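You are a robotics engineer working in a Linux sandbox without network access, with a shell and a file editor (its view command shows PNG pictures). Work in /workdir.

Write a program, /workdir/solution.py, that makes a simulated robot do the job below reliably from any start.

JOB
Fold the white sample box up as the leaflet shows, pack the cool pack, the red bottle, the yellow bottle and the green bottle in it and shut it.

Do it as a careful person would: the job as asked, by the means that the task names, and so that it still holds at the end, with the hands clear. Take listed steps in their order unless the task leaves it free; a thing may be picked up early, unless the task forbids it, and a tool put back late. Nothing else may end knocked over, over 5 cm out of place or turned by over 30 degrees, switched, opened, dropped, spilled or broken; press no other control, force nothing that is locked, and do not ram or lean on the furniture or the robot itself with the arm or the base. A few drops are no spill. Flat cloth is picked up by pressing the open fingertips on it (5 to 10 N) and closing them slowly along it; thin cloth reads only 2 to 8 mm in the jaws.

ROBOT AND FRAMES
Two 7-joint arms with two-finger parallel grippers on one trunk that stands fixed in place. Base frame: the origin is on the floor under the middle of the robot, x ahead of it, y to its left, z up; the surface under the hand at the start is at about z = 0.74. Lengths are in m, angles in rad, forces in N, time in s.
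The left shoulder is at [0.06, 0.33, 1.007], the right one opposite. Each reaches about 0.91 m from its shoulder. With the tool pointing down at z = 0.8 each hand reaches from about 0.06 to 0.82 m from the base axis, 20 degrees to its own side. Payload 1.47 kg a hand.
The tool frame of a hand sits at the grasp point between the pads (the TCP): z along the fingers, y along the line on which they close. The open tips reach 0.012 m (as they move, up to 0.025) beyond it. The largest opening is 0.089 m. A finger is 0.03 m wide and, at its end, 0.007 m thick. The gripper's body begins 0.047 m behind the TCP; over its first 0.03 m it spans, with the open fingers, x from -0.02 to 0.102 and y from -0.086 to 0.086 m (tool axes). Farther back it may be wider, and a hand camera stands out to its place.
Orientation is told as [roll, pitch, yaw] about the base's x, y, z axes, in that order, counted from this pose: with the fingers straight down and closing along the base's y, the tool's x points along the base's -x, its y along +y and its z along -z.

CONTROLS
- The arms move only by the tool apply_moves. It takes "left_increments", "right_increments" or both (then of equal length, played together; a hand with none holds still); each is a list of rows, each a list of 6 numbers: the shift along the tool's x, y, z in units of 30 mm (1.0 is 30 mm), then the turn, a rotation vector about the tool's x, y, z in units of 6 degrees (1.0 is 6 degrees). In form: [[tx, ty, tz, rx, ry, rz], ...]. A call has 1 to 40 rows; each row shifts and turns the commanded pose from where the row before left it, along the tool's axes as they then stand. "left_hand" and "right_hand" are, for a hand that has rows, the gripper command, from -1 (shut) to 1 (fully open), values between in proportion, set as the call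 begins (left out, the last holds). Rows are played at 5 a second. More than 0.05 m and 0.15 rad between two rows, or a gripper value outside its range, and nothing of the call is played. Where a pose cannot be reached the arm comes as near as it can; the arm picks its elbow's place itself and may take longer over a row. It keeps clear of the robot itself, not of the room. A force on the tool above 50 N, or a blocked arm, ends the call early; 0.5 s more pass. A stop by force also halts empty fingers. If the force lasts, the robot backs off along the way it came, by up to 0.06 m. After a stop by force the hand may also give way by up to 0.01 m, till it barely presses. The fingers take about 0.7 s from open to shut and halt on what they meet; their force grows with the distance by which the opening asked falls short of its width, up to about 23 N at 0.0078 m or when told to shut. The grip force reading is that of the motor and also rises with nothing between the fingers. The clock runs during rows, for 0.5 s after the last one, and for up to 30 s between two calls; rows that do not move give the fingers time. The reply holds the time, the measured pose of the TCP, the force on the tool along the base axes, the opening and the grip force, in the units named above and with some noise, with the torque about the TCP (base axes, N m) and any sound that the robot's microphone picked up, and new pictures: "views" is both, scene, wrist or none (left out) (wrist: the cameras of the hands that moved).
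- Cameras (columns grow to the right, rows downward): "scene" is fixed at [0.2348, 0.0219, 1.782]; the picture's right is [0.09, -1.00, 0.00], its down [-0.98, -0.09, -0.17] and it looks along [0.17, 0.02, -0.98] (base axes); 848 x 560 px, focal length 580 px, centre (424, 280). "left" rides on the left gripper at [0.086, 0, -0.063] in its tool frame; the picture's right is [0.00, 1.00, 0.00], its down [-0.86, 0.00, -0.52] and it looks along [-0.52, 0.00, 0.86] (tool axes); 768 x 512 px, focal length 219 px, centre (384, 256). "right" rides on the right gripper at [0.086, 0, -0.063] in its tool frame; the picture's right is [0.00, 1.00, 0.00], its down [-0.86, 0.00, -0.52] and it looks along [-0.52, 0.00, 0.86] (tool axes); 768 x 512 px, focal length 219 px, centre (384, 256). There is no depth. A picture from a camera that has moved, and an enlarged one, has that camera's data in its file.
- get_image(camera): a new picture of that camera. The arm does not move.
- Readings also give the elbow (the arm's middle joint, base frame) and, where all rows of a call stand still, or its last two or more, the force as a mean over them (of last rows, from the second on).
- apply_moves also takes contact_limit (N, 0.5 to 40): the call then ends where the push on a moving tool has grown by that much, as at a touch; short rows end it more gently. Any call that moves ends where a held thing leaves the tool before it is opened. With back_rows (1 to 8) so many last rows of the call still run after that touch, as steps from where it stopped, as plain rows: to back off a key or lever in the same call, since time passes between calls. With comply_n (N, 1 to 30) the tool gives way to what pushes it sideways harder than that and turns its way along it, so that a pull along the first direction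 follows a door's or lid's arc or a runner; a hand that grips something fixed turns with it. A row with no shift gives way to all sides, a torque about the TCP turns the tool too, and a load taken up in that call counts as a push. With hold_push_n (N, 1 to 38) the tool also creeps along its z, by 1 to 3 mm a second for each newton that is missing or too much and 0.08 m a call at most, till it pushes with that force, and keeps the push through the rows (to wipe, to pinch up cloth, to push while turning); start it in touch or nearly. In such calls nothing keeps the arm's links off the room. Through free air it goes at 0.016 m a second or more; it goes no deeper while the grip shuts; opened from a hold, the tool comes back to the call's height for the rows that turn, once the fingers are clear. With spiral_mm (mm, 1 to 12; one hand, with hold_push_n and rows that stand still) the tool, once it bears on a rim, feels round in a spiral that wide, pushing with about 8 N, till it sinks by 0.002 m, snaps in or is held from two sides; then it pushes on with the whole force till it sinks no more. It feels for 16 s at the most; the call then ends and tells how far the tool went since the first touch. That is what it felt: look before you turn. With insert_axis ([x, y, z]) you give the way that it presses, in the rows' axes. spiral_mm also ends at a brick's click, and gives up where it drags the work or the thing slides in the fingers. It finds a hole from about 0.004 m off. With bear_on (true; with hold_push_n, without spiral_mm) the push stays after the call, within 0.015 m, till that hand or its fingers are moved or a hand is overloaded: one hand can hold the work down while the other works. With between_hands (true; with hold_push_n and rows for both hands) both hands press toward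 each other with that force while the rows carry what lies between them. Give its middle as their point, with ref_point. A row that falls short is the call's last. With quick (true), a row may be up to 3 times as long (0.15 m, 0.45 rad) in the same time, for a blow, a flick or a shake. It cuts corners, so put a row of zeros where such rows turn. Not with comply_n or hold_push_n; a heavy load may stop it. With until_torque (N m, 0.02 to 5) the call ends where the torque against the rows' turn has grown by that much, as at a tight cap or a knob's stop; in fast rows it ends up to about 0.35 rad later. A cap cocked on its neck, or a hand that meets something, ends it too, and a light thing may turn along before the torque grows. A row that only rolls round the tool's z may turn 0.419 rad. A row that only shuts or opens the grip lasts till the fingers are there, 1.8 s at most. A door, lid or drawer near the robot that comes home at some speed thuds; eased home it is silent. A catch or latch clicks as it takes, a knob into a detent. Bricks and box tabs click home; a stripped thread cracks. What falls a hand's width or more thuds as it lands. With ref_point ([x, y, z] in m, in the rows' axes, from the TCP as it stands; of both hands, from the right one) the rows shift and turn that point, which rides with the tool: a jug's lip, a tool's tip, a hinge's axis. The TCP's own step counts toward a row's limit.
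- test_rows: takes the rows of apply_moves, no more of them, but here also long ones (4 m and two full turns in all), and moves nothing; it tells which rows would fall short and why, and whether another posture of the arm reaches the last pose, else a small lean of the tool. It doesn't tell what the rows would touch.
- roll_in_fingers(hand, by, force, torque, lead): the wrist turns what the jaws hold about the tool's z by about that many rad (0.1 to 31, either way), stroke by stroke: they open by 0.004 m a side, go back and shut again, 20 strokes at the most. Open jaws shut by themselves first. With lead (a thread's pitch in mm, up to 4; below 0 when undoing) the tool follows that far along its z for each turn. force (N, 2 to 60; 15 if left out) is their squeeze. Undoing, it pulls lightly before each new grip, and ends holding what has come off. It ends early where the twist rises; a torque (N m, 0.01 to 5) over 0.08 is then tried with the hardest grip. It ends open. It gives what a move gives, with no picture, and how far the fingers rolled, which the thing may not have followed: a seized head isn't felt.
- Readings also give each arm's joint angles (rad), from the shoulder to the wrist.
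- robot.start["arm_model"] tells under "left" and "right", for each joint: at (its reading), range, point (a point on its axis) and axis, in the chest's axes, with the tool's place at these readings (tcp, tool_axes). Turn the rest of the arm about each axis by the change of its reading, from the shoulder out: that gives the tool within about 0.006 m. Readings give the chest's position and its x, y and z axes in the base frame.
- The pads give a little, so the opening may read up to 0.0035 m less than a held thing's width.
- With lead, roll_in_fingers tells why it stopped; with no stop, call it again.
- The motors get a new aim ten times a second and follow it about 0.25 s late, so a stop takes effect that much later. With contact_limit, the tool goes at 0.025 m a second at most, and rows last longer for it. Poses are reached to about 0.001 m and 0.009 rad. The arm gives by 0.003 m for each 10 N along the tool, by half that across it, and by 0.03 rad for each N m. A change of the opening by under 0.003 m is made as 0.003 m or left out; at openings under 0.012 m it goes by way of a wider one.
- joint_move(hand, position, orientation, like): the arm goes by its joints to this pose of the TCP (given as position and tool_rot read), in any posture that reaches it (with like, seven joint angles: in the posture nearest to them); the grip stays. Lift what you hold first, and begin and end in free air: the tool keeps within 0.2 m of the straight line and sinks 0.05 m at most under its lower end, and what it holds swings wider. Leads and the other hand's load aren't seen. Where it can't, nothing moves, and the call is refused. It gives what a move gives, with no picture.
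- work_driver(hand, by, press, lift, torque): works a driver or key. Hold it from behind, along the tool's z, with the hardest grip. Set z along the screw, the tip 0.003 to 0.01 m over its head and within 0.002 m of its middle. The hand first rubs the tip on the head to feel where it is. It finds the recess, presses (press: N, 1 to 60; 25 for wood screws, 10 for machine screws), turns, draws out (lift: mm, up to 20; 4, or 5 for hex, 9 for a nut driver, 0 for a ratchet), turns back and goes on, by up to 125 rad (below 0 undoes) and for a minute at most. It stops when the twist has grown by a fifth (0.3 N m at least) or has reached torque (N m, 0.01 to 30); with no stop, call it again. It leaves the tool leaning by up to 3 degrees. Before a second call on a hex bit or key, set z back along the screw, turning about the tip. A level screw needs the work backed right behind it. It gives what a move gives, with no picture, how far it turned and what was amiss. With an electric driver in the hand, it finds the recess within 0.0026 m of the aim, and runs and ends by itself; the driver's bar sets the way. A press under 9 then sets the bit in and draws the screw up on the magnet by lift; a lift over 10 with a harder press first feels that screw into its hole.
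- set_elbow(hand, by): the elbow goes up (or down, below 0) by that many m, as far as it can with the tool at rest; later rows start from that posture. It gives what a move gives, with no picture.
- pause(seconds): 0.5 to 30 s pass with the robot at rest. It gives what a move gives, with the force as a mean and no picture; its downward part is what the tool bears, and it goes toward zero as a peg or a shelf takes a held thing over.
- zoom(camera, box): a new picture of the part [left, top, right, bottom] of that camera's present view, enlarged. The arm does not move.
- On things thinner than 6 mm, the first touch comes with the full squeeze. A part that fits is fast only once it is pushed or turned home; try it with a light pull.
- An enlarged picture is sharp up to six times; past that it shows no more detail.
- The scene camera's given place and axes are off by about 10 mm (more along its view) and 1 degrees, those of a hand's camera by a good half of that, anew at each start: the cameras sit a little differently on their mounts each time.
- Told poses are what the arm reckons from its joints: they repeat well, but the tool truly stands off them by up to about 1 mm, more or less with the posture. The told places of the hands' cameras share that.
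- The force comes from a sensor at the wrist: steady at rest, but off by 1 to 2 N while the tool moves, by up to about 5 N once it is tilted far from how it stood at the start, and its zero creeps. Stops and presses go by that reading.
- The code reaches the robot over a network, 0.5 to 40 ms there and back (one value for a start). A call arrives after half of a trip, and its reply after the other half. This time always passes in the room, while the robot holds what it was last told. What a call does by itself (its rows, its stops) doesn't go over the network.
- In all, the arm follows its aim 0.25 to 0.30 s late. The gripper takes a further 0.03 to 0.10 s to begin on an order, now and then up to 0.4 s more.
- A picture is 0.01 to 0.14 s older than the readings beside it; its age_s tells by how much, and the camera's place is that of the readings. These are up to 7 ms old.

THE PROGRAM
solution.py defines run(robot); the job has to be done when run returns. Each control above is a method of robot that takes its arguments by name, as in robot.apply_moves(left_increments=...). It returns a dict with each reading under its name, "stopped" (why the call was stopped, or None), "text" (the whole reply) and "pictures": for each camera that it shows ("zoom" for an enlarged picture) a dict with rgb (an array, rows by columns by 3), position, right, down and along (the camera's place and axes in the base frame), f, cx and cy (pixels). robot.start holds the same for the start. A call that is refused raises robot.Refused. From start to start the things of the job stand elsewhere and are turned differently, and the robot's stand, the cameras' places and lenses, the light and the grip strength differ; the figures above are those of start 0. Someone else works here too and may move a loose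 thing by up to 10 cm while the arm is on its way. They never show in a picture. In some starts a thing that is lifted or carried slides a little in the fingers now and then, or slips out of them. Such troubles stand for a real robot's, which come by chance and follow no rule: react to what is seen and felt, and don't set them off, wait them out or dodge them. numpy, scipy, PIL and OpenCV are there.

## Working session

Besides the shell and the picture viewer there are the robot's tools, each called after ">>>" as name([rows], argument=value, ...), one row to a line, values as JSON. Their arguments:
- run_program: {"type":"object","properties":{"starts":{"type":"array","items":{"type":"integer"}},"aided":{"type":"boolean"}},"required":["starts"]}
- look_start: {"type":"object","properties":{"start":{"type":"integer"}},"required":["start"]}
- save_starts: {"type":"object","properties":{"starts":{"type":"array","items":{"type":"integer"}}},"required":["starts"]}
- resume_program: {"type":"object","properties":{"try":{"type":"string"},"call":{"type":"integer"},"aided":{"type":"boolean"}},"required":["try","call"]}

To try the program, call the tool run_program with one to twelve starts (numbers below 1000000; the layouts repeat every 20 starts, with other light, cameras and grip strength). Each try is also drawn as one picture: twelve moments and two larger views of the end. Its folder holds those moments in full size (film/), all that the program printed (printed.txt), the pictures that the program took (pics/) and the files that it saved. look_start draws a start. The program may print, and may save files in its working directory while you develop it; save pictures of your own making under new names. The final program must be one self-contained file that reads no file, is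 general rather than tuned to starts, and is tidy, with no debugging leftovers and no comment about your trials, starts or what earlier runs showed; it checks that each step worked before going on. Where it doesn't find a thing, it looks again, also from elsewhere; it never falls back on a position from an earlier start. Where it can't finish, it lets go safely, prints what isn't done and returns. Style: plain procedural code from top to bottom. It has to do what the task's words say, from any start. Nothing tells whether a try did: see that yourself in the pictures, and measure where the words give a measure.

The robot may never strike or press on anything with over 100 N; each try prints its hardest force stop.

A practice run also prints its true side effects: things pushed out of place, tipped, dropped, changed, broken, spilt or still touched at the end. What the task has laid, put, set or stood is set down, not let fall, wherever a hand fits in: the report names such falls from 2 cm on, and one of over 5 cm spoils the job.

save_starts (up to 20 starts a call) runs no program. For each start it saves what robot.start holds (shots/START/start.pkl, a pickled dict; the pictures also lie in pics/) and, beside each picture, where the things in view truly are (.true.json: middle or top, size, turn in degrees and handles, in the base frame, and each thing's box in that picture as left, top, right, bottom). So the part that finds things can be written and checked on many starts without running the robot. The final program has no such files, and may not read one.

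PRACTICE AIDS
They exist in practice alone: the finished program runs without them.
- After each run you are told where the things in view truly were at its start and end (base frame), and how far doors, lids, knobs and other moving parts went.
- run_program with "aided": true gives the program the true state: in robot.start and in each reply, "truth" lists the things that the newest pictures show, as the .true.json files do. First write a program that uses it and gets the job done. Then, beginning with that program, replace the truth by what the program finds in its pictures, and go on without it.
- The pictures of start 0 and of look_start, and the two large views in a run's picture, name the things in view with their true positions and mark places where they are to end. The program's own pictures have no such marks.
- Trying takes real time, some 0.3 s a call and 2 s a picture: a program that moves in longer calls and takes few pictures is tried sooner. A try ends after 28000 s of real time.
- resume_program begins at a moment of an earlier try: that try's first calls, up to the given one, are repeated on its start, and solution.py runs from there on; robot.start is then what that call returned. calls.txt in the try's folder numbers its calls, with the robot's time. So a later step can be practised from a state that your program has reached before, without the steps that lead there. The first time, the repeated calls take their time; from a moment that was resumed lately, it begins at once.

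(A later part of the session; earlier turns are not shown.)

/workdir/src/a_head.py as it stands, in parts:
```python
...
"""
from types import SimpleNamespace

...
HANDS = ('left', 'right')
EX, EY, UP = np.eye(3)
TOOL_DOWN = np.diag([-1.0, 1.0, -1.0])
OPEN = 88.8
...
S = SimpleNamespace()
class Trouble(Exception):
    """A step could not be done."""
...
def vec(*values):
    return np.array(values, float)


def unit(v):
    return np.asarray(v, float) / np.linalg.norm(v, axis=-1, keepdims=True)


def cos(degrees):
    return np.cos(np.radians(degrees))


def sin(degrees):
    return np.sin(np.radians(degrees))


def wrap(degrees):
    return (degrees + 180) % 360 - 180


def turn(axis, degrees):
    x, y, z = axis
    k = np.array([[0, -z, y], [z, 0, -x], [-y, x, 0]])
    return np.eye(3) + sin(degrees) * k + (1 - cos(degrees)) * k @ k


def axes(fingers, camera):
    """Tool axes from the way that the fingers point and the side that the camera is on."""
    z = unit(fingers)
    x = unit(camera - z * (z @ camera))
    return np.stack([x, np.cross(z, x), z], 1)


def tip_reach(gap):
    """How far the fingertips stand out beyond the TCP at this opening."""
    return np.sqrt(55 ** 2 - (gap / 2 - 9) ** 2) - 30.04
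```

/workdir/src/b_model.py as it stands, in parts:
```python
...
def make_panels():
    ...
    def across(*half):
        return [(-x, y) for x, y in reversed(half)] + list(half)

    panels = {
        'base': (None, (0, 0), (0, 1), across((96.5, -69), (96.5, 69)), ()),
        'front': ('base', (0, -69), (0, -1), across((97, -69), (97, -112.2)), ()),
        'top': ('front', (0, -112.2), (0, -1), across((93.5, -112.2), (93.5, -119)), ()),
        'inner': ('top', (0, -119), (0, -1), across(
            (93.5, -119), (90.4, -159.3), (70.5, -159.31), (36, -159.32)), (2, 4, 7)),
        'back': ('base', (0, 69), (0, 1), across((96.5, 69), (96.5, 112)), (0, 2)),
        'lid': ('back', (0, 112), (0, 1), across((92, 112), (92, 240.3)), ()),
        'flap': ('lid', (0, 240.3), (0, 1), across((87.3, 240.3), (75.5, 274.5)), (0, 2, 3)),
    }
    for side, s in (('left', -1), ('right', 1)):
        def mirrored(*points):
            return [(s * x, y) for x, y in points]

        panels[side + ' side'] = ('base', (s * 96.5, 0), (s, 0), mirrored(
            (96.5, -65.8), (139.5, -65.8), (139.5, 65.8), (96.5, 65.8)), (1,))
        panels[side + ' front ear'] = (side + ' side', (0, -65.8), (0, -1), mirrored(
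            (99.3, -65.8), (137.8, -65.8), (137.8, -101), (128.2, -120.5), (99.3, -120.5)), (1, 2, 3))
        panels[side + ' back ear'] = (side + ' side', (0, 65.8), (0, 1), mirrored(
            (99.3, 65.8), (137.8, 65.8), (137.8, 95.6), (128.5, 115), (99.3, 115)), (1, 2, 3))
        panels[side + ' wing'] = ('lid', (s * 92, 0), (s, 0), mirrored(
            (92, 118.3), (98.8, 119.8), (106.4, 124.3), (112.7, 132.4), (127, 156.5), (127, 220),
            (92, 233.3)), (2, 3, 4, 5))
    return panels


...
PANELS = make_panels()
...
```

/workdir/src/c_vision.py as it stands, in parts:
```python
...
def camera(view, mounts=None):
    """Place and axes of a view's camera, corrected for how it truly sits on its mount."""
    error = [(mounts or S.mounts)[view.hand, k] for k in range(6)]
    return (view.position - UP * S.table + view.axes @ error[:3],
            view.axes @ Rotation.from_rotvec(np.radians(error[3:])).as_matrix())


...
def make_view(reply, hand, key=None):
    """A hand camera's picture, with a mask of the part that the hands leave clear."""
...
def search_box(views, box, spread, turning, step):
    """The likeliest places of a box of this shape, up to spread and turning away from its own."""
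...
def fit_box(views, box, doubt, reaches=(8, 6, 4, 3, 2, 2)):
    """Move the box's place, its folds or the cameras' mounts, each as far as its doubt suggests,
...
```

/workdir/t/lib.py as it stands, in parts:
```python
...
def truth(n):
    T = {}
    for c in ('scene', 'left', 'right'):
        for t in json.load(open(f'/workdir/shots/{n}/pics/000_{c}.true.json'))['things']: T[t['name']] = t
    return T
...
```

```bash
cd /workdir; python3 - <<'E'
s=open('src/b_model.py').read()
s=s.replace("(99.3, -65.8), (137.8, -65.8), (137.8, -101), (128.2, -120.5), (99.3, -120.5))","(99.3, -65.8), (137.6, -65.8), (137.6, -101), (127.6, -121.1), (99.3, -121.1))")
s=s.replace("(99.3, 65.8), (137.8, 65.8), (137.8, 95.6), (128.5, 115), (99.3, 115))","(99.3, 65.8), (137.6, 65.8), (137.6, 96), (127.6, 116.4), (99.3, 116.4))")
s=s.replace("(90.4, -159.3)","(91, -159.3)").replace("(112.7, 132.4)","(113, 132), (120.8, 143.8)").replace("(92, 233.3)), (2, 3, 4, 5))","(92, 233.3)), (2, 3, 4, 5, 6))")
open('src/b_model.py','w').write(s)
s=open('src/a_head.py').read()
s=s.replace("from types import SimpleNamespace","import re\nfrom types import SimpleNamespace")
open('src/a_head.py','w').write(s)
E
cat > src/d_motion.py <<'E'
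# ---------------------------------------------------------------- the arms

JOINT_GIVE = vec(0.9, 0.78, 1.05, 1.25, 0.8, 1.2, 1.0) * 1e-6


def read_pose(reply, hand):
    rot = Rotation.from_euler('xyz', reply[hand + '_tool_rot']).as_matrix() @ TOOL_DOWN
    return 1000 * np.array(reply[hand + '_position']) - UP * S.table, rot


def read_arm(start, hand):
    model, chest = start['arm_model'][hand], np.array(start['chest axes'])
    origin = 1000 * np.array(start['chest position']) - UP * S.table
    return SimpleNamespace(
        at=np.array(model['at']), limits=np.array(model['range']).T,
        points=origin + 1000 * np.array(model['point']) @ chest, axes=unit(np.array(model['axis']) @ chest),
        tcp=origin + 1000 * np.array(model['tcp']) @ chest,
        rot=Rotation.from_matrix((np.array(model['tool_axes']) @ chest).T).as_matrix())


def arm_at(hand, joints):
    """The tool's pose at these joint angles, and the place and direction of each joint's axis."""
    arm, rot, offset = S.arms[hand], np.eye(3), np.zeros(3)
    points, directions = np.zeros((2, 7, 3))
    for k in range(7):
        points[k], directions[k] = rot @ arm.points[k] + offset, rot @ arm.axes[k]
        rot = rot @ turn(arm.axes[k], np.degrees(joints[k] - arm.at[k]))
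        offset = points[k] - rot @ arm.points[k]
    return rot @ arm.tcp + offset, rot @ arm.rot, points, directions


def posture_for(hand, pose):
    """Joint angles with the elbow up that reach the pose, or None."""
    arm = S.arms[hand]
    way = pose[0] - arm.points[0]
    easy = vec(np.arctan2(way[1], way[0]) * arm.axes[0][2], 0, 0, 1.8, 0, 1.3, 0)
    for roll in (0, -2, 2):
        joints = easy + roll * np.eye(7)[6]
        for count in range(50):
            position, rot, points, directions = arm_at(hand, joints)
            miss = np.r_[(pose[0] - position) / 1000, 0.2 * Rotation.from_matrix(pose[1] @ rot.T).as_rotvec()]
            slopes = np.vstack([np.cross(directions, position - points).T / 1000, 0.2 * directions.T])
            inverse = slopes.T @ np.linalg.inv(slopes @ slopes.T + 1e-4 * np.eye(6))
            step = inverse @ miss * min(1, 0.1 / np.linalg.norm(miss))
            if count < 35:
                step += (np.eye(7) - inverse @ slopes) @ ((easy - joints) * (0, 0.05, 0.3, 0, 0.1, 0.05, 0.02))
            joints = np.clip(joints + step * 0.4 / max(0.4, abs(step).max()),
                             arm.limits[0] + 0.15, arm.limits[1] - 0.15)
        if np.linalg.norm(miss) < 1e-3 and joints[3] > 0.55:
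            return joints
    return None


def give(hand):
    """How far the fingertips yield for each newton, in the box's axes."""
    position, rot, points, directions = arm_at(hand, S.last[hand + '_joint angles'])
    levers = np.cross(directions, position + 24 * rot[:, 2] - points).T
    world = levers * JOINT_GIVE @ levers.T * 1 + 0.19 * np.eye(3) + 0.08 * np.outer(rot[:, 2], rot[:, 2])
    return box_axes().T @ world @ box_axes()


def box_axes():
    return turn(UP, S.box['yaw'])


def on_box(tip, rot, gap=0.0, point=(0, 0), box=None):
    """The pose that puts a point at the level of the fingertips at tip; all in the box's frame."""
    box = box or S.box
    frame = turn(UP, box['yaw'])
    return vec(box['x'], box['y'], 0) + frame @ (tip - rot @ vec(*point, tip_reach(gap))), frame @ rot


def shifted(hand, by):
    position, rot = S.aim[hand]
    return position + box_axes() @ by, rot


def opening(hand):
    return 1000 * S.last[hand + '_finger_gap']


def fingertips(hand):
    position, rot = read_pose(S.last, hand)
    return (position + rot[:, 2] * tip_reach(opening(hand)) - (S.box['x'], S.box['y'], 0)) @ box_axes()


def force(hand):
    return np.array(S.last.get(hand + '_mean force', S.last[hand + '_force'])) @ box_axes()


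def other(hand):
    return HANDS[hand == 'left']


def take_reply(reply):
    S.last = reply
    S.clicks += str(reply.get('heard', '')).count('click')
    return reply


def between(a, b, share):
    swing = Rotation.from_matrix(a[1].T @ b[1]).as_rotvec()
    return a[0] + share * (b[0] - a[0]), a[1] @ Rotation.from_rotvec(share * swing).as_matrix()


def increment(a, b):
    swing = Rotation.from_matrix(a[1].T @ b[1]).as_rotvec(degrees=True)
    return np.r_[(b[0] - a[0]) @ a[1] / 30, swing / 6]


def move(paths, grips=None, step=30, swing=7, settle=0, touch=None, carrying=False):
    """Take the hands through their poses together, by at most step and swing a row, and set the
    openings in grips. True if the end was reached, False if a touch or a lost load came first."""
    grips = grips or {}
    paths = {hand: [path] if isinstance(path, tuple) else list(path) for hand, path in paths.items()}
    paths.update({hand: [S.aim[hand]] for hand in grips if hand not in paths})
    rows = [dict(S.aim)]
    for k in range(max(map(len, paths.values()))):
        last, goal = rows[-1], {hand: path[min(k, len(path) - 1)] for hand, path in paths.items()}
        parts = np.array([increment(last[hand], goal[hand]).reshape(2, 3) for hand in goal])
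        count = max(1, int(np.ceil((np.linalg.norm(parts, axis=2) * (30 / step, 6 / swing)).max() - 1e-6)))
        rows += [{**last, **{hand: between(last[hand], goal[hand], (n + 1) / count) for hand in goal}}
                 for n in range(count)]
    rows = rows[1:] + rows[-1:] * settle
    moving = list(paths)
    for _ in range(len(rows) + 3):
        part = [S.aim] + rows[:40]
        order = {hand + '_increments': [increment(a[hand], b[hand]).tolist() for a, b in zip(part, part[1:])]
                 for hand in moving}
        order.update({hand + '_hand': float(np.clip(2 * gap / OPEN - 1, -1, 1)) for hand, gap in grips.items()})
        if touch:
            order['contact_limit'] = touch
        stopped = take_reply(S.robot.apply_moves(**order))['stopped']
        if not stopped:
            S.aim, rows = dict(part[-1]), rows[40:]
            if not rows:
                return True
            continue
        S.aim = {hand: read_pose(S.last, hand) for hand in HANDS}
        let_go = 'left the tool' in stopped
        if not let_go and not touch:
            raise Trouble('an arm was stopped: ' + stopped)
        if carrying or not let_go:
            return False
        row = re.search(r'row (\d+)', stopped)
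        rows, moving = rows[min(int(row[1]) if row else 40, len(rows)) - 1:], HANDS
        rows.insert(0, {hand: between(S.aim[hand], rows[0][hand], 0.5) for hand in HANDS})
    raise Trouble('an arm keeps being stopped')


def go(hand, path, gap=None, **how):
    return move({hand: path}, None if gap is None else {hand: gap}, **how)


def grip(hand, gap, settle=3):
    move({}, {hand: gap}, settle=settle)


def lower(hand, pose):
    """Go down gently to a pose in free air."""
    if not go(hand, pose, step=20, settle=2, touch=6):
        go(hand, shifted(hand, UP * 25))
        raise Trouble(f'the {hand} hand met something on its way down')


def swing_to(hand, pose):
    """Go by the joints to a pose high above the table, with the elbow up."""
    joints = posture_for(hand, pose)
    if joints is None:
        raise Trouble(f'the {hand} arm cannot reach that far')
    reply = take_reply(S.robot.joint_move(
        hand=hand, position=((pose[0] + UP * S.table) / 1000).tolist(), like=joints.tolist(),
        orientation=Rotation.from_matrix(pose[1] @ TOOL_DOWN).as_euler('xyz').tolist()))
    S.aim[hand] = pose
    if reply['stopped']:
        S.aim = {hand: read_pose(reply, hand) for hand in HANDS}
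        raise Trouble('an arm was stopped: ' + reply['stopped'])


def heading(v):
    return np.degrees(np.arctan2(v[1], v[0]))


def toward(degrees):
    return vec(cos(degrees), sin(degrees), 0)


def roll_of(hand, pose):
    """How far the camera's side is turned from pointing away from the shoulder."""
    side = pose[1][:, 0] - pose[1][2, 0] * (pose[1][:, 2] - UP) / (pose[1][2, 2] - 1)
    return wrap(heading(side) - heading(pose[0] - S.arms[hand].points[0]))


def way_to(hand, pose, clear):
    """Poses that take a hand up to where its fingertips are clear, across and down to pose, without
    turning its wrist through the limit."""
    start, end = ((position + UP * max(0, clear + 24 - position[2]), rot) for position, rot in (S.aim[hand], pose))
    middle = between(start, end, 0.5)
    if abs(roll_of(hand, end) - roll_of(hand, start)) > 150:
        roll = (roll_of(hand, end) + roll_of(hand, start)) / 2
        middle = middle[0], axes(-UP, toward(heading(middle[0] - S.arms[hand].points[0]) + roll))
    return [start, middle, end, pose]


def travel(poses, clear, grips=None):
    move({hand: way_to(hand, pose, clear) for hand, pose in poses.items()}, grips, step=35, swing=8, settle=1)
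    for hand, pose in poses.items():
        if np.linalg.norm(increment(read_pose(S.last, hand), pose)) > 0.3:
            raise Trouble(f'the {hand} arm fell short of where it had to be')


E
sed -i 's/levers.T \* 1 + /levers.T + /; s/\* 1e-6$/* 1e-6/' src/d_motion.py
cat > src/e_survey.py <<'E'
# ---------------------------------------------------------------- looking round

MIDDLE = vec(0, 57, 0)
PLACE = dict(x=15, y=15, yaw=8)


def snap(hand):
    return make_view(take_reply(S.robot.get_image(camera=hand)), hand)


def lookout(hand, spot, height, roll=0, tilt=16):
    """A pose with the camera over a spot, or as near to it as the arm reaches with ease."""
    shoulder = S.arms[hand].points[0]
    away = heading(spot[:2] - shoulder[:2])
    side = toward(away + roll)
    rot = axes(side * sin(tilt) - UP * cos(tilt), side)
    for short in range(0, 400, 25):
        pose = vec(*spot[:2], height) - toward(away) * short - rot @ vec(86, 0, -63), rot
        if pose[0][0] < 600 and posture_for(hand, pose) is not None:
            return pose
    raise Trouble(f'the {hand} arm cannot look there')


def parked(hand):
    return lookout(hand, vec(420, 430 if hand == 'left' else -260), 300)


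def box_point(point, box=None):
    box = box or S.box
    return vec(box['x'], box['y'], 0) + turn(UP, box['yaw']) @ point


def mount_doubt(hand):
    return {(hand, k): doubt for k, doubt in enumerate((5, 5, 8, 0.6, 0.6, 0.6))}


def place_of(state):
    return {key: value for key, value in state.items() if isinstance(key, str)}


def spot_blank(view):
    """The flat blank, wherever a view shows it, or None."""
    nadir = camera(view)[0]
    fits = [fit_box([view], box, {**PLACE, **mount_doubt(view.hand)})
            for box in search_box([view], dict(x=nadir[0] + 80, y=nadir[1], yaw=0), 276, 180, 12)]
    best = max(fits, key=lambda fit: sum(fit['evidence'].values()))
    return place_of(best) if best['seen'] > 0.7 and sum(best['evidence'].values()) > 130 else None


def find_blank(view):
    for spot in (None, (450, 250), (420, 430), (580, 250), (420, 80)):
        if spot:
            travel({'left': lookout('left', vec(*spot), 330)}, 200)
            view = snap('left')
        S.box = spot_blank(view)
        if S.box:
            return
    raise Trouble('the blank is not to be seen')


def calibrate(hand):
    """Look at the flat blank from three sides and work out how this camera sits on its hand."""
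    for _ in range(3):
        views = []
        for roll, height, aside in ((-85, 290, -60), (0, 230, 0), (85, 290, 60)):
            spot = box_point(MIDDLE)
            spot = spot + aside * toward(heading(spot - S.arms[hand].points[0]) + 90)
            travel({hand: lookout(hand, spot, height, roll)}, 150)
            views.append(snap(hand))
        S.views += views
        start = spot_blank(views[1]) or S.box
        fit = fit_box(views, start, {**PLACE, **mount_doubt(hand)}, (14, 12, 10, 8, 6, 4, 3, 2, 2))
        S.box = place_of(fit)
        if all(fit_box([view], fit, dict(x=0.3, y=0.3), (2,))['seen'] > 0.6 for view in views):
            S.mounts.update({key: fit[key] for key in mount_doubt(hand)})
            return
    raise Trouble(f'the {hand} camera gives no steady view of the blank')


def begin(robot):
    S.robot, S.last, S.table, S.clicks = robot, robot.start, 740.0, 0
    S.mounts, S.mount_doubt = {(hand, k): 0.0 for hand in HANDS for k in range(6)}, 5
    S.arms = {hand: read_arm(robot.start, hand) for hand in HANDS}
    S.aim = {hand: read_pose(robot.start, hand) for hand in HANDS}
    S.views = [make_view(robot.start, hand) for hand in HANDS]


E
cat > t/devlog.py <<'E'

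# ================= dev only
import pickle, builtins, time as _time, traceback
np.set_printoptions(precision=1, suppress=True, linewidth=170)
D = SimpleNamespace(calls=0, truth={}, fresh={})
class Proxy:
    def __init__(s, robot):
        s.r = robot; s.start = robot.start; s.Refused = robot.Refused; s.note(robot.start, 'start')
    def note(s, r, name):
        D.fresh = {t['name'].replace('white sample ', ''): t for t in r.get('truth') or []} if r.get('pictures') else D.fresh
        if r.get('pictures'):
            D.truth.update(D.fresh)
            pickle.dump(dict(reply={k: v for k, v in r.items() if k != 'pictures'}, pics={k: {a: b for a, b in p.items() if a != 'rgb'} for k, p in r['pictures'].items()},
                             box=getattr(S, 'box', None), mounts=getattr(S, 'mounts', None), table=getattr(S, 'table', 740.)), open('v%03d.pkl' % D.calls, 'wb'))
        if r.get('stopped'): print('   [%d] STOP' % D.calls, r['stopped'][:90])
        if r.get('heard'): print('   [%d] HEARD' % D.calls, r['heard'])
    def __getattr__(s, name):
        def call(**kw):
            r = getattr(s.r, name)(**kw); D.calls += 1; s.note(r, name); return r
        return call
TN = {'front': 'front wall', 'top': 'wall top', 'inner': 'inner wall', 'back': 'back wall', 'lid': 'lid', 'flap': 'lid flap', 'left wing': 'left lid wing', 'right wing': 'right lid wing'}
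PIV = {'box left side': (-96.5, 0), 'box right side': (96.5, 0), 'box front wall': (0, -69), 'box back wall': (0, 69)}
def true_box(T):
    if 'box' not in T: return None
    b = T['box']; A = [(0, 0)]; B = [b['centre'][:2]]; y = b['yaw']
    for k, v in PIV.items():
        if k in T: A.append(v); B.append(T[k]['pivot'][:2])
    A = np.array(A, float); B = 1000*np.array(B)
    if len(A) > 3:
        H = (A-A.mean(0)).T @ (B-B.mean(0)); y += np.clip(wrap(np.degrees(np.arctan2(H[0, 1]-H[1, 0], H[0, 0]+H[1, 1]))-y), -0.5, 0.5)*0.7
    c = (B - A @ turn(UP, y)[:2, :2].T).mean(0)
    out = dict(x=c[0], y=c[1], yaw=y)
    for k in PANELS:
        if 'box '+TN.get(k, k) in T and 'now' in T['box '+TN.get(k, k)]: out[k] = T['box '+TN.get(k, k)]['now']
    return out
def short(k): return ''.join(w[0] for w in k.split()) if ' ' in k else k
def report(tag=''):
    b = getattr(S, 'box', None); t = true_box(D.fresh); s = '[%d] t%.0f %s' % (D.calls, S.last['time'], tag)
    if b:
        s += ' box %.0f %.0f %.1f seen %.2f' % (b['x'], b['y'], b['yaw'], b.get('seen', 0))
        if t: s += ' err %s %.1f' % (vec(b['x']-t['x'], b['y']-t['y'], 0) @ box_axes()[:, :2], wrap(b['yaw']-t['yaw']))
        s += ' ' + ' '.join('%s %.0f/%s' % (short(k), b.get(k, 0), '%.0f' % t[k] if t and k in t else '?') for k in PANELS if abs(b.get(k, 0)) > 2 or (t and abs(t.get(k, 0)) > 2))
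    print(s)
def save(name):
    st = {k: v for k, v in vars(S).items() if k not in ('robot', 'last', 'views')}
    pickle.dump((st, D.calls), open('S_%s.pkl' % name, 'wb')); print('SAVED', name, 'call', D.calls)
def load(robot, path):
    st, D.calls = pickle.load(open(path, 'rb')); vars(S).update(st); S.robot = Proxy(robot); S.last = robot.start; S.views = []
E
cat > t/r1.py <<'E'
def run(robot):
    begin(Proxy(robot))
    swing_to('right', parked('right')); swing_to('left', lookout('left', S.aim['left'][0], 330))
    move({}, dict(left=0, right=0), settle=2)
    find_blank(snap('left')); report('found')
    S.views.append(snap('right'))
    calibrate('left'); report('left'); print([round(S.mounts['left', k], 2) for k in range(6)])
    travel({'left': parked('left')}, 150); S.views.append(snap('left'))
    calibrate('right'); report('right'); print([round(S.mounts['right', k], 2) for k in range(6)])
    travel({'right': lookout('right', vec(520, -80), 330)}, 150); snap('right')
E
cat > mk.sh <<'E'
#!/bin/bash
cd /workdir; cat src/[a-y]_*.py t/devlog.py "$@" > solution.py; python3 -m py_compile solution.py && wc -l solution.py
E
chmod +x mk.sh; ./mk.sh t/r1.py
```

```text
697 solution.py
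```

>>> run_program(starts=[7,4,18,12,11,3], aided=true)

```text
start 7: the program crashed; ended at 9 s after 4 calls; force stops 0; side effects: none; picture: runs/043_start7/film.png
truly, at the start (base frame, m): white sample box middle [0.482, 0.34, 0.741], turned -24.0 degrees; cool pack middle [0.41, -0.183, 0.758], turned -127.0 degrees; white sample box inside top [0.483, 0.342, 0.743], turned -24.0 degrees; red bottle middle [0.43, -0.056, 0.763], turned -127.0 degrees; yellow bottle middle [0.478, -0.092, 0.763], turned -127.0 degrees; green bottle middle [0.526, -0.128, 0.763], turned -127.0 degrees; white sample board middle [0.446, -0.135, 0.744], turned -127.0 degrees; white sample box wall top middle [0.436, 0.235, 0.741], turned to -0.0 degrees (shut 90.0, open 0.0); white sample box inner wall middle [0.426, 0.212, 0.741], turned to 0.0 degrees (shut 90.0, open 0.0); white sample box front wall middle [0.446, 0.257, 0.741], turned to -0.0 degrees (shut 90.0, open 0.0); white sample box left front ear middle [0.337, 0.303, 0.741], turned to -0.0 degrees (shut 90.0, open 0.0); white sample box left side middle [0.374, 0.388, 0.741], turned to 0.0 degrees (shut 90.0, open 0.0); white sample box right front ear middle [0.553, 0.208, 0.741], turned to -0.0 degrees (shut 90.0, open 0.0); white sample box right side middle [0.59, 0.292, 0.741], turned to 0.0 degrees (shut 90.0, open 0.0); white sample box back wall middle [0.519, 0.423, 0.741], turned to -0.0 degrees (shut 90.0, open 0.0); white sample box left back ear middle [0.411, 0.471, 0.741], turned to 0.0 degrees (shut 90.0, open 0.0)
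truly, at the end (base frame, m): white sample box middle [0.482, 0.34, 0.741], turned -24.0 degrees; cool pack middle [0.41, -0.183, 0.758], turned -127.0 degrees; white sample box inside top [0.483, 0.342, 0.743], turned -24.0 degrees; red bottle middle [0.43, -0.056, 0.763], turned -127.0 degrees; yellow bottle middle [0.478, -0.092, 0.763], turned -127.0 degrees; green bottle middle [0.526, -0.128, 0.763], turned -127.0 degrees; white sample box left front ear middle [0.337, 0.303, 0.741], turned to -0.0 degrees (shut 90.0, open 0.0); white sample board middle [0.446, -0.135, 0.744], turned -127.0 degrees; white sample box inner wall middle [0.426, 0.212, 0.741], turned to 0.0 degrees (shut 90.0, open 0.0); white sample box wall top middle [0.436, 0.235, 0.741], turned to -0.0 degrees (shut 90.0, open 0.0); white sample box front wall middle [0.446, 0.257, 0.741], turned to -0.0 degrees (shut 90.0, open 0.0); white sample box left side middle [0.374, 0.388, 0.741], turned to 0.0 degrees (shut 90.0, open 0.0); white sample box left back ear middle [0.411, 0.471, 0.741], turned to 0.0 degrees (shut 90.0, open 0.0); white sample box right front ear middle [0.553, 0.208, 0.741], turned to -0.0 degrees (shut 90.0, open 0.0); white sample box back wall middle [0.519, 0.423, 0.741], turned to -0.0 degrees (shut 90.0, open 0.0); white sample box right side middle [0.59, 0.292, 0.741], turned to 0.0 degrees (shut 90.0, open 0.0)
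truly, parts that move: white sample box wall top turns from 90 (shut) to 0 (open) degrees: -0 at the start, -0 to -0 on the way, -0 at the end; white sample box inner wall turns from 90 (shut) to 0 (open) degrees: 0 at the start, 0 to 0 on the way, 0 at the end; white sample box front wall turns from 90 (shut) to 0 (open) degrees: -0 at the start, -0 to -0 on the way, -0 at the end; white sample box left front ear turns from 90 (shut) to 0 (open) degrees: -0 at the start, -0 to -0 on the way, -0 at the end; white sample box left side turns from 90 (shut) to 0 (open) degrees: 0 at the start, 0 to 0 on the way, 0 at the end; white sample box right front ear turns from 90 (shut) to 0 (open) degrees: -0 at the start, -0 to -0 on the way, -0 at the end; white sample box right side turns from 90 (shut) to 0 (open) degrees: 0 at the start, 0 to 0 on the way, 0 at the end; white sample box back wall turns from 90 (shut) to 0 (open) degrees: -0 at the start, -0 to -0 on the way, -0 at the end
Traceback (most recent call last):
  File "solution.py", line 692, in run
    find_blank(snap('left')); report('found')
               ~~~~^^^^^^^^
  File "solution.py", line 560, in snap
    return make_view(take_reply(S.robot.get_image(camera=hand)), hand)
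  File "solution.py", line 215, in make_view
    for middle, radius in hand_balls(reply, owner)[:-5 if owner == hand else None]:
                          ~~~~~~~~~~^^^^^^^^^^^^^^
  File "solution.py", line 189, in hand_balls
    gap = 1000 * reply[hand + '_finger_gap']
                 ~~~~~^^^^^^^^^^^^^^^^^^^^^^
KeyError: 'left_finger_gap'

start 4: the program crashed; ended at 9 s after 4 calls; force stops 0; side effects: none; picture: runs/043_start4/film.png
truly, at the start (base frame, m): white sample box middle [0.468, 0.206, 0.741], turned 98.0 degrees; cool pack middle [0.482, -0.045, 0.758], turned 44.0 degrees; white sample box inside top [0.467, 0.205, 0.743], turned 98.0 degrees; red bottle middle [0.441, -0.166, 0.763], turned 44.0 degrees; yellow bottle middle [0.4, -0.123, 0.763], turned 44.0 degrees; green bottle middle [0.358, -0.08, 0.763], turned 44.0 degrees; white sample board middle [0.438, -0.086, 0.744], turned 44.0 degrees; white sample box back wall middle [0.378, 0.194, 0.741], turned to -0.0 degrees (shut 90.0, open 0.0); white sample box left back ear middle [0.395, 0.077, 0.741], turned to 0.0 degrees (shut 90.0, open 0.0); white sample box right back ear middle [0.364, 0.311, 0.741], turned to 0.0 degrees (shut 90.0, open 0.0); white sample box lid middle [0.294, 0.183, 0.741], turned to 0.0 degrees (shut 90.0, open 0.0); white sample box left side middle [0.484, 0.088, 0.741], turned to 0.0 degrees (shut 90.0, open 0.0); white sample box right side middle [0.453, 0.323, 0.741], turned to 0.0 degrees (shut 90.0, open 0.0); white sample box front wall middle [0.558, 0.218, 0.741], turned to -0.0 degrees (shut 90.0, open 0.0); white sample box wall top middle [0.583, 0.221, 0.741], turned to -0.0 degrees (shut 90.0, open 0.0); white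 sample box left lid wing middle [0.305, 0.075, 0.741], turned to 0.0 degrees (shut 90.0, open 0.0)
truly, at the end (base frame, m): white sample box middle [0.468, 0.206, 0.741], turned 98.0 degrees; cool pack middle [0.482, -0.045, 0.758], turned 44.0 degrees; white sample box inside top [0.467, 0.205, 0.743], turned 98.0 degrees; red bottle middle [0.441, -0.166, 0.763], turned 44.0 degrees; yellow bottle middle [0.4, -0.123, 0.763], turned 44.0 degrees; green bottle middle [0.358, -0.08, 0.763], turned 44.0 degrees; white sample box back wall middle [0.378, 0.194, 0.741], turned to -0.0 degrees (shut 90.0, open 0.0); white sample box lid middle [0.294, 0.183, 0.741], turned to 0.0 degrees (shut 90.0, open 0.0); white sample box right back ear middle [0.364, 0.311, 0.741], turned to 0.0 degrees (shut 90.0, open 0.0); white sample box right lid wing middle [0.277, 0.289, 0.741], turned to 0.0 degrees (shut 90.0, open 0.0); white sample box right side middle [0.453, 0.323, 0.741], turned to 0.0 degrees (shut 90.0, open 0.0); white sample box left back ear middle [0.395, 0.077, 0.741], turned to 0.0 degrees (shut 90.0, open 0.0); white sample box lid flap middle [0.213, 0.172, 0.741], turned to 0.0 degrees (shut 90.0, open 0.0); white sample box left lid wing middle [0.305, 0.075, 0.741], turned to 0.0 degrees (shut 90.0, open 0.0); white sample board middle [0.438, -0.086, 0.744], turned 44.0 degrees; white sample box left side middle [0.484, 0.088, 0.741], turned to 0.0 degrees (shut 90.0, open 0.0)
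truly, parts that move: white sample box back wall turns from 90 (shut) to 0 (open) degrees: -0 at the start, -0 to -0 on the way, -0 at the end; white sample box left back ear turns from 90 (shut) to 0 (open) degrees: 0 at the start, 0 to 0 on the way, 0 at the end; white sample box right back ear turns from 90 (shut) to 0 (open) degrees: 0 at the start, 0 to 0 on the way, 0 at the end; white sample box lid turns from 90 (shut) to 0 (open) degrees: 0 at the start, 0 to 0 on the way, 0 at the end; white sample box left side turns from 90 (shut) to 0 (open) degrees: 0 at the start, 0 to 0 on the way, 0 at the end; white sample box right side turns from 90 (shut) to 0 (open) degrees: 0 at the start, 0 to 0 on the way, 0 at the end; white sample box front wall turns from 90 (shut) to 0 (open) degrees: -0 at the start, -0 to -0 on the way, -0 at the end; white sample box wall top turns from 90 (shut) to 0 (open) degrees: -0 at the start, -0 to -0 on the way, -0 at the end
Traceback (most recent call last):
  File "solution.py", line 692, in run
    find_blank(snap('left')); report('found')
               ~~~~^^^^^^^^
  File "solution.py", line 560, in snap
    return make_view(take_reply(S.robot.get_image(camera=hand)), hand)
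  File "solution.py", line 215, in make_view
    for middle, radius in hand_balls(reply, owner)[:-5 if owner == hand else None]:
                          ~~~~~~~~~~^^^^^^^^^^^^^^
  File "solution.py", line 189, in hand_balls
    gap = 1000 * reply[hand + '_finger_gap']
                 ~~~~~^^^^^^^^^^^^^^^^^^^^^^
KeyError: 'left_finger_gap'

start 18: the program crashed; ended at 9 s after 4 calls; force stops 0; side effects: none; picture: runs/043_start18/film.png
truly, at the start (base frame, m): white sample box middle [0.363, 0.334, 0.741], turned -66.0 degrees; cool pack middle [0.506, -0.062, 0.758], turned -34.0 degrees; white sample box inside top [0.365, 0.335, 0.743], turned -66.0 degrees; red bottle middle [0.379, -0.049, 0.763], turned -34.0 degrees; yellow bottle middle [0.412, 0.001, 0.763], turned -34.0 degrees; green bottle middle [0.446, 0.051, 0.763], turned -34.0 degrees; white sample board middle [0.457, -0.029, 0.744], turned -34.0 degrees; white sample box left back ear middle [0.398, 0.478, 0.741], turned to 0.0 degrees (shut 90.0, open 0.0); white sample box left lid wing middle [0.484, 0.505, 0.741], turned to 0.0 degrees (shut 90.0, open 0.0); white sample box back wall middle [0.446, 0.371, 0.741], turned to -0.0 degrees (shut 90.0, open 0.0); white sample box lid middle [0.525, 0.405, 0.741], turned to 0.0 degrees (shut 90.0, open 0.0); white sample box left side middle [0.316, 0.443, 0.741], turned to 0.0 degrees (shut 90.0, open 0.0); white sample box right front ear middle [0.325, 0.189, 0.741], turned to -0.0 degrees (shut 90.0, open 0.0); white sample box right side middle [0.41, 0.226, 0.741], turned to 0.0 degrees (shut 90.0, open 0.0); box leaflet middle [0.78, 0.051, 0.873], turned -103.0 degrees; white sample box lid flap middle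 [0.599, 0.437, 0.741], turned to 0.0 degrees (shut 90.0, open 0.0)
truly, at the end (base frame, m): white sample box middle [0.363, 0.334, 0.741], turned -66.0 degrees; cool pack middle [0.506, -0.062, 0.758], turned -34.0 degrees; white sample box inside top [0.365, 0.335, 0.743], turned -66.0 degrees; red bottle middle [0.379, -0.049, 0.763], turned -34.0 degrees; yellow bottle middle [0.412, 0.001, 0.763], turned -34.0 degrees; green bottle middle [0.446, 0.051, 0.763], turned -34.0 degrees; white sample box left side middle [0.316, 0.443, 0.741], turned to 0.0 degrees (shut 90.0, open 0.0); white sample box left back ear middle [0.398, 0.478, 0.741], turned to 0.0 degrees (shut 90.0, open 0.0); white sample box back wall middle [0.446, 0.371, 0.741], turned to -0.0 degrees (shut 90.0, open 0.0); white sample box left lid wing middle [0.484, 0.505, 0.741], turned to 0.0 degrees (shut 90.0, open 0.0); white sample box left front ear middle [0.231, 0.405, 0.741], turned to -0.0 degrees (shut 90.0, open 0.0); white sample box lid middle [0.525, 0.405, 0.741], turned to 0.0 degrees (shut 90.0, open 0.0); white sample box front wall middle [0.28, 0.298, 0.741], turned to -0.0 degrees (shut 90.0, open 0.0); white sample box wall top middle [0.257, 0.288, 0.741], turned to -0.0 degrees (shut 90.0, open 0.0); white sample box inner wall middle [0.235, 0.278, 0.741], turned to 0.0 degrees (shut 90.0, open 0.0); white sample box right back ear middle [0.493, 0.262, 0.741], turned to 0.0 degrees (shut 90.0, open 0.0)
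truly, parts that move: white sample box left back ear turns from 90 (shut) to 0 (open) degrees: 0 at the start, 0 to 0 on the way, 0 at the end; white sample box left lid wing turns from 90 (shut) to 0 (open) degrees: 0 at the start, 0 to 0 on the way, 0 at the end; white sample box back wall turns from 90 (shut) to 0 (open) degrees: -0 at the start, -0 to -0 on the way, -0 at the end; white sample box lid turns from 90 (shut) to 0 (open) degrees: 0 at the start, 0 to 0 on the way, 0 at the end; white sample box left side turns from 90 (shut) to 0 (open) degrees: 0 at the start, 0 to 0 on the way, 0 at the end; white sample box right front ear turns from 90 (shut) to 0 (open) degrees: -0 at the start, -0 to -0 on the way, -0 at the end; white sample box right side turns from 90 (shut) to 0 (open) degrees: 0 at the start, 0 to 0 on the way, 0 at the end; white sample box lid flap turns from 90 (shut) to 0 (open) degrees: 0 at the start, 0 to 0 on the way, 0 at the end
Traceback (most recent call last):
  File "solution.py", line 692, in run
    find_blank(snap('left')); report('found')
               ~~~~^^^^^^^^
  File "solution.py", line 560, in snap
    return make_view(take_reply(S.robot.get_image(camera=hand)), hand)
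  File "solution.py", line 215, in make_view
    for middle, radius in hand_balls(reply, owner)[:-5 if owner == hand else None]:
                          ~~~~~~~~~~^^^^^^^^^^^^^^
  File "solution.py", line 189, in hand_balls
    gap = 1000 * reply[hand + '_finger_gap']
                 ~~~~~^^^^^^^^^^^^^^^^^^^^^^
KeyError: 'left_finger_gap'

start 12: the program crashed; ended at 9 s after 4 calls; force stops 0; side effects: none; picture: runs/043_start12/film.png
truly, at the start (base frame, m): white sample box middle [0.602, 0.259, 0.741], turned -110.0 degrees; cool pack middle [0.492, -0.124, 0.758], turned -77.0 degrees; white sample box inside top [0.604, 0.258, 0.743], turned -110.0 degrees; red bottle middle [0.408, -0.026, 0.763], turned -77.0 degrees; yellow bottle middle [0.467, -0.013, 0.763], turned -77.0 degrees; green bottle middle [0.525, 0.0, 0.763], turned -77.0 degrees; white sample board middle [0.479, -0.065, 0.744], turned -77.0 degrees; white sample box right front ear middle [0.474, 0.18, 0.741], turned to -0.0 degrees (shut 90.0, open 0.0); white sample box inner wall middle [0.471, 0.307, 0.741], turned to 0.0 degrees (shut 90.0, open 0.0); white sample box wall top middle [0.494, 0.299, 0.741], turned to -0.0 degrees (shut 90.0, open 0.0); white sample box front wall middle [0.517, 0.29, 0.741], turned to -0.0 degrees (shut 90.0, open 0.0); white sample box right side middle [0.561, 0.148, 0.741], turned to 0.0 degrees (shut 90.0, open 0.0); white sample box left front ear middle [0.556, 0.402, 0.741], turned to -0.0 degrees (shut 90.0, open 0.0); white sample box right back ear middle [0.646, 0.117, 0.741], turned to 0.0 degrees (shut 90.0, open 0.0); white sample box left side middle [0.643, 0.37, 0.741], turned to 0.0 degrees (shut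 90.0, open 0.0); white sample box back wall middle [0.687, 0.228, 0.741], turned to -0.0 degrees (shut 90.0, open 0.0)
truly, at the end (base frame, m): white sample box middle [0.602, 0.259, 0.741], turned -110.0 degrees; cool pack middle [0.492, -0.124, 0.758], turned -77.0 degrees; white sample box inside top [0.604, 0.258, 0.743], turned -110.0 degrees; red bottle middle [0.408, -0.026, 0.763], turned -77.0 degrees; yellow bottle middle [0.467, -0.013, 0.763], turned -77.0 degrees; green bottle middle [0.525, 0.0, 0.763], turned -77.0 degrees; white sample box right front ear middle [0.474, 0.18, 0.741], turned to -0.0 degrees (shut 90.0, open 0.0); white sample box inner wall middle [0.471, 0.307, 0.741], turned to 0.0 degrees (shut 90.0, open 0.0); white sample box wall top middle [0.494, 0.299, 0.741], turned to -0.0 degrees (shut 90.0, open 0.0); white sample box front wall middle [0.517, 0.29, 0.741], turned to -0.0 degrees (shut 90.0, open 0.0); white sample board middle [0.479, -0.065, 0.744], turned -77.0 degrees; white sample box right side middle [0.561, 0.148, 0.741], turned to 0.0 degrees (shut 90.0, open 0.0); white sample box left front ear middle [0.556, 0.402, 0.741], turned to -0.0 degrees (shut 90.0, open 0.0); white sample box right back ear middle [0.646, 0.117, 0.741], turned to 0.0 degrees (shut 90.0, open 0.0); white sample box left side middle [0.643, 0.37, 0.741], turned to 0.0 degrees (shut 90.0, open 0.0); white sample box back wall middle [0.687, 0.228, 0.741], turned to -0.0 degrees (shut 90.0, open 0.0)
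truly, parts that move: white sample box right front ear turns from 90 (shut) to 0 (open) degrees: -0 at the start, -0 to -0 on the way, -0 at the end; white sample box inner wall turns from 90 (shut) to 0 (open) degrees: 0 at the start, 0 to 0 on the way, 0 at the end; white sample box wall top turns from 90 (shut) to 0 (open) degrees: -0 at the start, -0 to -0 on the way, -0 at the end; white sample box front wall turns from 90 (shut) to 0 (open) degrees: -0 at the start, -0 to -0 on the way, -0 at the end; white sample box right side turns from 90 (shut) to 0 (open) degrees: 0 at the start, 0 to 0 on the way, 0 at the end; white sample box left front ear turns from 90 (shut) to 0 (open) degrees: -0 at the start, -0 to -0 on the way, -0 at the end; white sample box right back ear turns from 90 (shut) to 0 (open) degrees: 0 at the start, 0 to 0 on the way, 0 at the end; white sample box left side turns from 90 (shut) to 0 (open) degrees: 0 at the start, 0 to 0 on the way, 0 at the end
Traceback (most recent call last):
  File "solution.py", line 692, in run
    find_blank(snap('left')); report('found')
               ~~~~^^^^^^^^
  File "solution.py", line 560, in snap
    return make_view(take_reply(S.robot.get_image(camera=hand)), hand)
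  File "solution.py", line 215, in make_view
    for middle, radius in hand_balls(reply, owner)[:-5 if owner == hand else None]:
                          ~~~~~~~~~~^^^^^^^^^^^^^^
  File "solution.py", line 189, in hand_balls
    gap = 1000 * reply[hand + '_finger_gap']
                 ~~~~~^^^^^^^^^^^^^^^^^^^^^^
KeyError: 'left_finger_gap'

start 11: the program crashed; ended at 9 s after 4 calls; force stops 0; side effects: none; picture: runs/043_start11/film.png
truly, at the start (base frame, m): white sample box middle [0.457, 0.276, 0.741], turned 39.0 degrees; cool pack middle [0.375, 0.003, 0.758], turned 177.0 degrees; white sample box inside top [0.456, 0.278, 0.743], turned 39.0 degrees; red bottle middle [0.491, 0.058, 0.763], turned 177.0 degrees; yellow bottle middle [0.488, -0.002, 0.763], turned 177.0 degrees; green bottle middle [0.485, -0.062, 0.763], turned 177.0 degrees; white sample box right back ear middle [0.491, 0.421, 0.741], turned to 0.0 degrees (shut 90.0, open 0.0); white sample box right lid wing middle [0.427, 0.483, 0.741], turned to 0.0 degrees (shut 90.0, open 0.0); white sample box right side middle [0.548, 0.351, 0.741], turned to 0.0 degrees (shut 90.0, open 0.0); white sample box back wall middle [0.4, 0.347, 0.741], turned to -0.0 degrees (shut 90.0, open 0.0); white sample box lid middle [0.345, 0.413, 0.741], turned to -0.0 degrees (shut 90.0, open 0.0); white sample box right front ear middle [0.607, 0.28, 0.741], turned to -0.0 degrees (shut 90.0, open 0.0); white sample box lid flap middle [0.294, 0.475, 0.741], turned to 0.0 degrees (shut 90.0, open 0.0); white sample box front wall middle [0.515, 0.206, 0.741], turned to -0.0 degrees (shut 90.0, open 0.0); white sample board middle [0.435, 0.0, 0.744], turned 177.0 degrees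; white sample box left back ear middle [0.309, 0.271, 0.741], turned to 0.0 degrees (shut 90.0, open 0.0)
truly, at the end (base frame, m): white sample box middle [0.457, 0.276, 0.741], turned 39.0 degrees; cool pack middle [0.375, 0.003, 0.758], turned 177.0 degrees; white sample box inside top [0.456, 0.278, 0.743], turned 39.0 degrees; red bottle middle [0.491, 0.058, 0.763], turned 177.0 degrees; yellow bottle middle [0.488, -0.002, 0.763], turned 177.0 degrees; green bottle middle [0.485, -0.062, 0.763], turned 177.0 degrees; white sample box back wall middle [0.4, 0.347, 0.741], turned to -0.0 degrees (shut 90.0, open 0.0); white sample box right back ear middle [0.491, 0.421, 0.741], turned to 0.0 degrees (shut 90.0, open 0.0); white sample box right lid wing middle [0.427, 0.483, 0.741], turned to 0.0 degrees (shut 90.0, open 0.0); white sample box lid middle [0.345, 0.413, 0.741], turned to -0.0 degrees (shut 90.0, open 0.0); white sample box right side middle [0.548, 0.351, 0.741], turned to 0.0 degrees (shut 90.0, open 0.0); white sample box lid flap middle [0.294, 0.475, 0.741], turned to 0.0 degrees (shut 90.0, open 0.0); white sample box left lid wing middle [0.26, 0.346, 0.741], turned to 0.0 degrees (shut 90.0, open 0.0); white sample box left back ear middle [0.309, 0.271, 0.741], turned to 0.0 degrees (shut 90.0, open 0.0); white sample box left side middle [0.366, 0.201, 0.741], turned to 0.0 degrees (shut 90.0, open 0.0); white sample box front wall middle [0.515, 0.206, 0.741], turned to -0.0 degrees (shut 90.0, open 0.0)
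truly, parts that move: white sample box right back ear turns from 90 (shut) to 0 (open) degrees: 0 at the start, 0 to 0 on the way, 0 at the end; white sample box right lid wing turns from 90 (shut) to 0 (open) degrees: 0 at the start, 0 to 0 on the way, 0 at the end; white sample box right side turns from 90 (shut) to 0 (open) degrees: 0 at the start, 0 to 0 on the way, 0 at the end; white sample box back wall turns from 90 (shut) to 0 (open) degrees: -0 at the start, -0 to -0 on the way, -0 at the end; white sample box lid turns from 90 (shut) to 0 (open) degrees: -0 at the start, -0 to -0 on the way, -0 at the end; white sample box right front ear turns from 90 (shut) to 0 (open) degrees: -0 at the start, -0 to -0 on the way, -0 at the end; white sample box lid flap turns from 90 (shut) to 0 (open) degrees: 0 at the start, 0 to 0 on the way, 0 at the end; white sample box front wall turns from 90 (shut) to 0 (open) degrees: -0 at the start, -0 to -0 on the way, -0 at the end
Traceback (most recent call last):
  File "solution.py", line 692, in run
    find_blank(snap('left')); report('found')
               ~~~~^^^^^^^^
  File "solution.py", line 560, in snap
    return make_view(take_reply(S.robot.get_image(camera=hand)), hand)
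  File "solution.py", line 215, in make_view
    for middle, radius in hand_balls(reply, owner)[:-5 if owner == hand else None]:
                          ~~~~~~~~~~^^^^^^^^^^^^^^
  File "solution.py", line 189, in hand_balls
    gap = 1000 * reply[hand + '_finger_gap']
                 ~~~~~^^^^^^^^^^^^^^^^^^^^^^
KeyError: 'left_finger_gap'

start 3: the program crashed; ended at 9 s after 4 calls; force stops 0; side effects: none; picture: runs/043_start3/film.png
truly, at the start (base frame, m): white sample box middle [0.623, 0.116, 0.741], turned -30.0 degrees; cool pack middle [0.543, -0.148, 0.758], turned -6.0 degrees; white sample box inside top [0.624, 0.118, 0.743], turned -30.0 degrees; red bottle middle [0.423, -0.196, 0.763], turned -6.0 degrees; yellow bottle middle [0.43, -0.136, 0.763], turned -6.0 degrees; green bottle middle [0.436, -0.076, 0.763], turned -6.0 degrees; white sample box left back ear middle [0.566, 0.253, 0.741], turned to 0.0 degrees (shut 90.0, open 0.0); white sample box left side middle [0.521, 0.176, 0.741], turned to 0.0 degrees (shut 90.0, open 0.0); white sample box left lid wing middle [0.619, 0.325, 0.741], turned to 0.0 degrees (shut 90.0, open 0.0); white sample board middle [0.483, -0.142, 0.744], turned -6.0 degrees; white sample box back wall middle [0.668, 0.195, 0.741], turned to -0.0 degrees (shut 90.0, open 0.0); white sample box lid middle [0.711, 0.269, 0.741], turned to 0.0 degrees (shut 90.0, open 0.0); white sample box left front ear middle [0.474, 0.095, 0.741], turned to -0.0 degrees (shut 90.0, open 0.0); white sample box lid flap middle [0.752, 0.339, 0.741], turned to 0.0 degrees (shut 90.0, open 0.0); white sample box front wall middle [0.577, 0.038, 0.741], turned to -0.0 degrees (shut 90.0, open 0.0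); white sample box wall top middle [0.565, 0.016, 0.741], turned to -0.0 degrees (shut 90.0, open 0.0)
truly, at the end (base frame, m): white sample box middle [0.623, 0.116, 0.741], turned -30.0 degrees; cool pack middle [0.543, -0.148, 0.758], turned -6.0 degrees; white sample box inside top [0.624, 0.118, 0.743], turned -30.0 degrees; red bottle middle [0.423, -0.196, 0.763], turned -6.0 degrees; yellow bottle middle [0.43, -0.136, 0.763], turned -6.0 degrees; green bottle middle [0.436, -0.076, 0.763], turned -6.0 degrees; white sample box left back ear middle [0.566, 0.253, 0.741], turned to 0.0 degrees (shut 90.0, open 0.0); white sample box left side middle [0.521, 0.176, 0.741], turned to 0.0 degrees (shut 90.0, open 0.0); white sample board middle [0.483, -0.142, 0.744], turned -6.0 degrees; white sample box left lid wing middle [0.619, 0.325, 0.741], turned to 0.0 degrees (shut 90.0, open 0.0); white sample box left front ear middle [0.474, 0.095, 0.741], turned to -0.0 degrees (shut 90.0, open 0.0); white sample box back wall middle [0.668, 0.195, 0.741], turned to -0.0 degrees (shut 90.0, open 0.0); white sample box lid middle [0.711, 0.269, 0.741], turned to 0.0 degrees (shut 90.0, open 0.0); white sample box front wall middle [0.577, 0.038, 0.741], turned to -0.0 degrees (shut 90.0, open 0.0); white sample box wall top middle [0.565, 0.016, 0.741], turned to -0.0 degrees (shut 90.0, open 0.0); white sample box lid flap middle [0.752, 0.339, 0.741], turned to 0.0 degrees (shut 90.0, open 0.0)
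truly, parts that move: white sample box left back ear turns from 90 (shut) to 0 (open) degrees: 0 at the start, 0 to 0 on the way, 0 at the end; white sample box left side turns from 90 (shut) to 0 (open) degrees: 0 at the start, 0 to 0 on the way, 0 at the end; white sample box left lid wing turns from 90 (shut) to 0 (open) degrees: 0 at the start, 0 to 0 on the way, 0 at the end; white sample box back wall turns from 90 (shut) to 0 (open) degrees: -0 at the start, -0 to -0 on the way, -0 at the end; white sample box lid turns from 90 (shut) to 0 (open) degrees: 0 at the start, 0 to 0 on the way, 0 at the end; white sample box left front ear turns from 90 (shut) to 0 (open) degrees: -0 at the start, -0 to -0 on the way, -0 at the end; white sample box lid flap turns from 90 (shut) to 0 (open) degrees: 0 at the start, 0 to 0 on the way, 0 at the end; white sample box front wall turns from 90 (shut) to 0 (open) degrees: -0 at the start, -0 to -0 on the way, -0 at the end
Traceback (most recent call last):
  File "solution.py", line 692, in run
    find_blank(snap('left')); report('found')
               ~~~~^^^^^^^^
  File "solution.py", line 560, in snap
    return make_view(take_reply(S.robot.get_image(camera=hand)), hand)
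  File "solution.py", line 215, in make_view
    for middle, radius in hand_balls(reply, owner)[:-5 if owner == hand else None]:
                          ~~~~~~~~~~^^^^^^^^^^^^^^
  File "solution.py", line 189, in hand_balls
    gap = 1000 * reply[hand + '_finger_gap']
                 ~~~~~^^^^^^^^^^^^^^^^^^^^^^
KeyError: 'left_finger_gap'
```

```bash
cd /workdir; python3 - <<'E'
s=open('src/e_survey.py').read()
s=s.replace("return make_view(take_reply(S.robot.get_image(camera=hand)), hand)","return make_view({**S.last, 'pictures': S.robot.get_image(camera=hand)['pictures']}, hand)")
open('src/e_survey.py','w').write(s)
s=open('t/devlog.py').read()
s=s.replace("dict(reply={k: v for k, v in r.items() if k != 'pictures'}","dict(reply={k: v for k, v in {**getattr(S, 'last', {}), **r}.items() if k != 'pictures'}")
open('t/devlog.py','w').write(s)
E
./mk.sh t/r1.py
```

```text
697 solution.py
```

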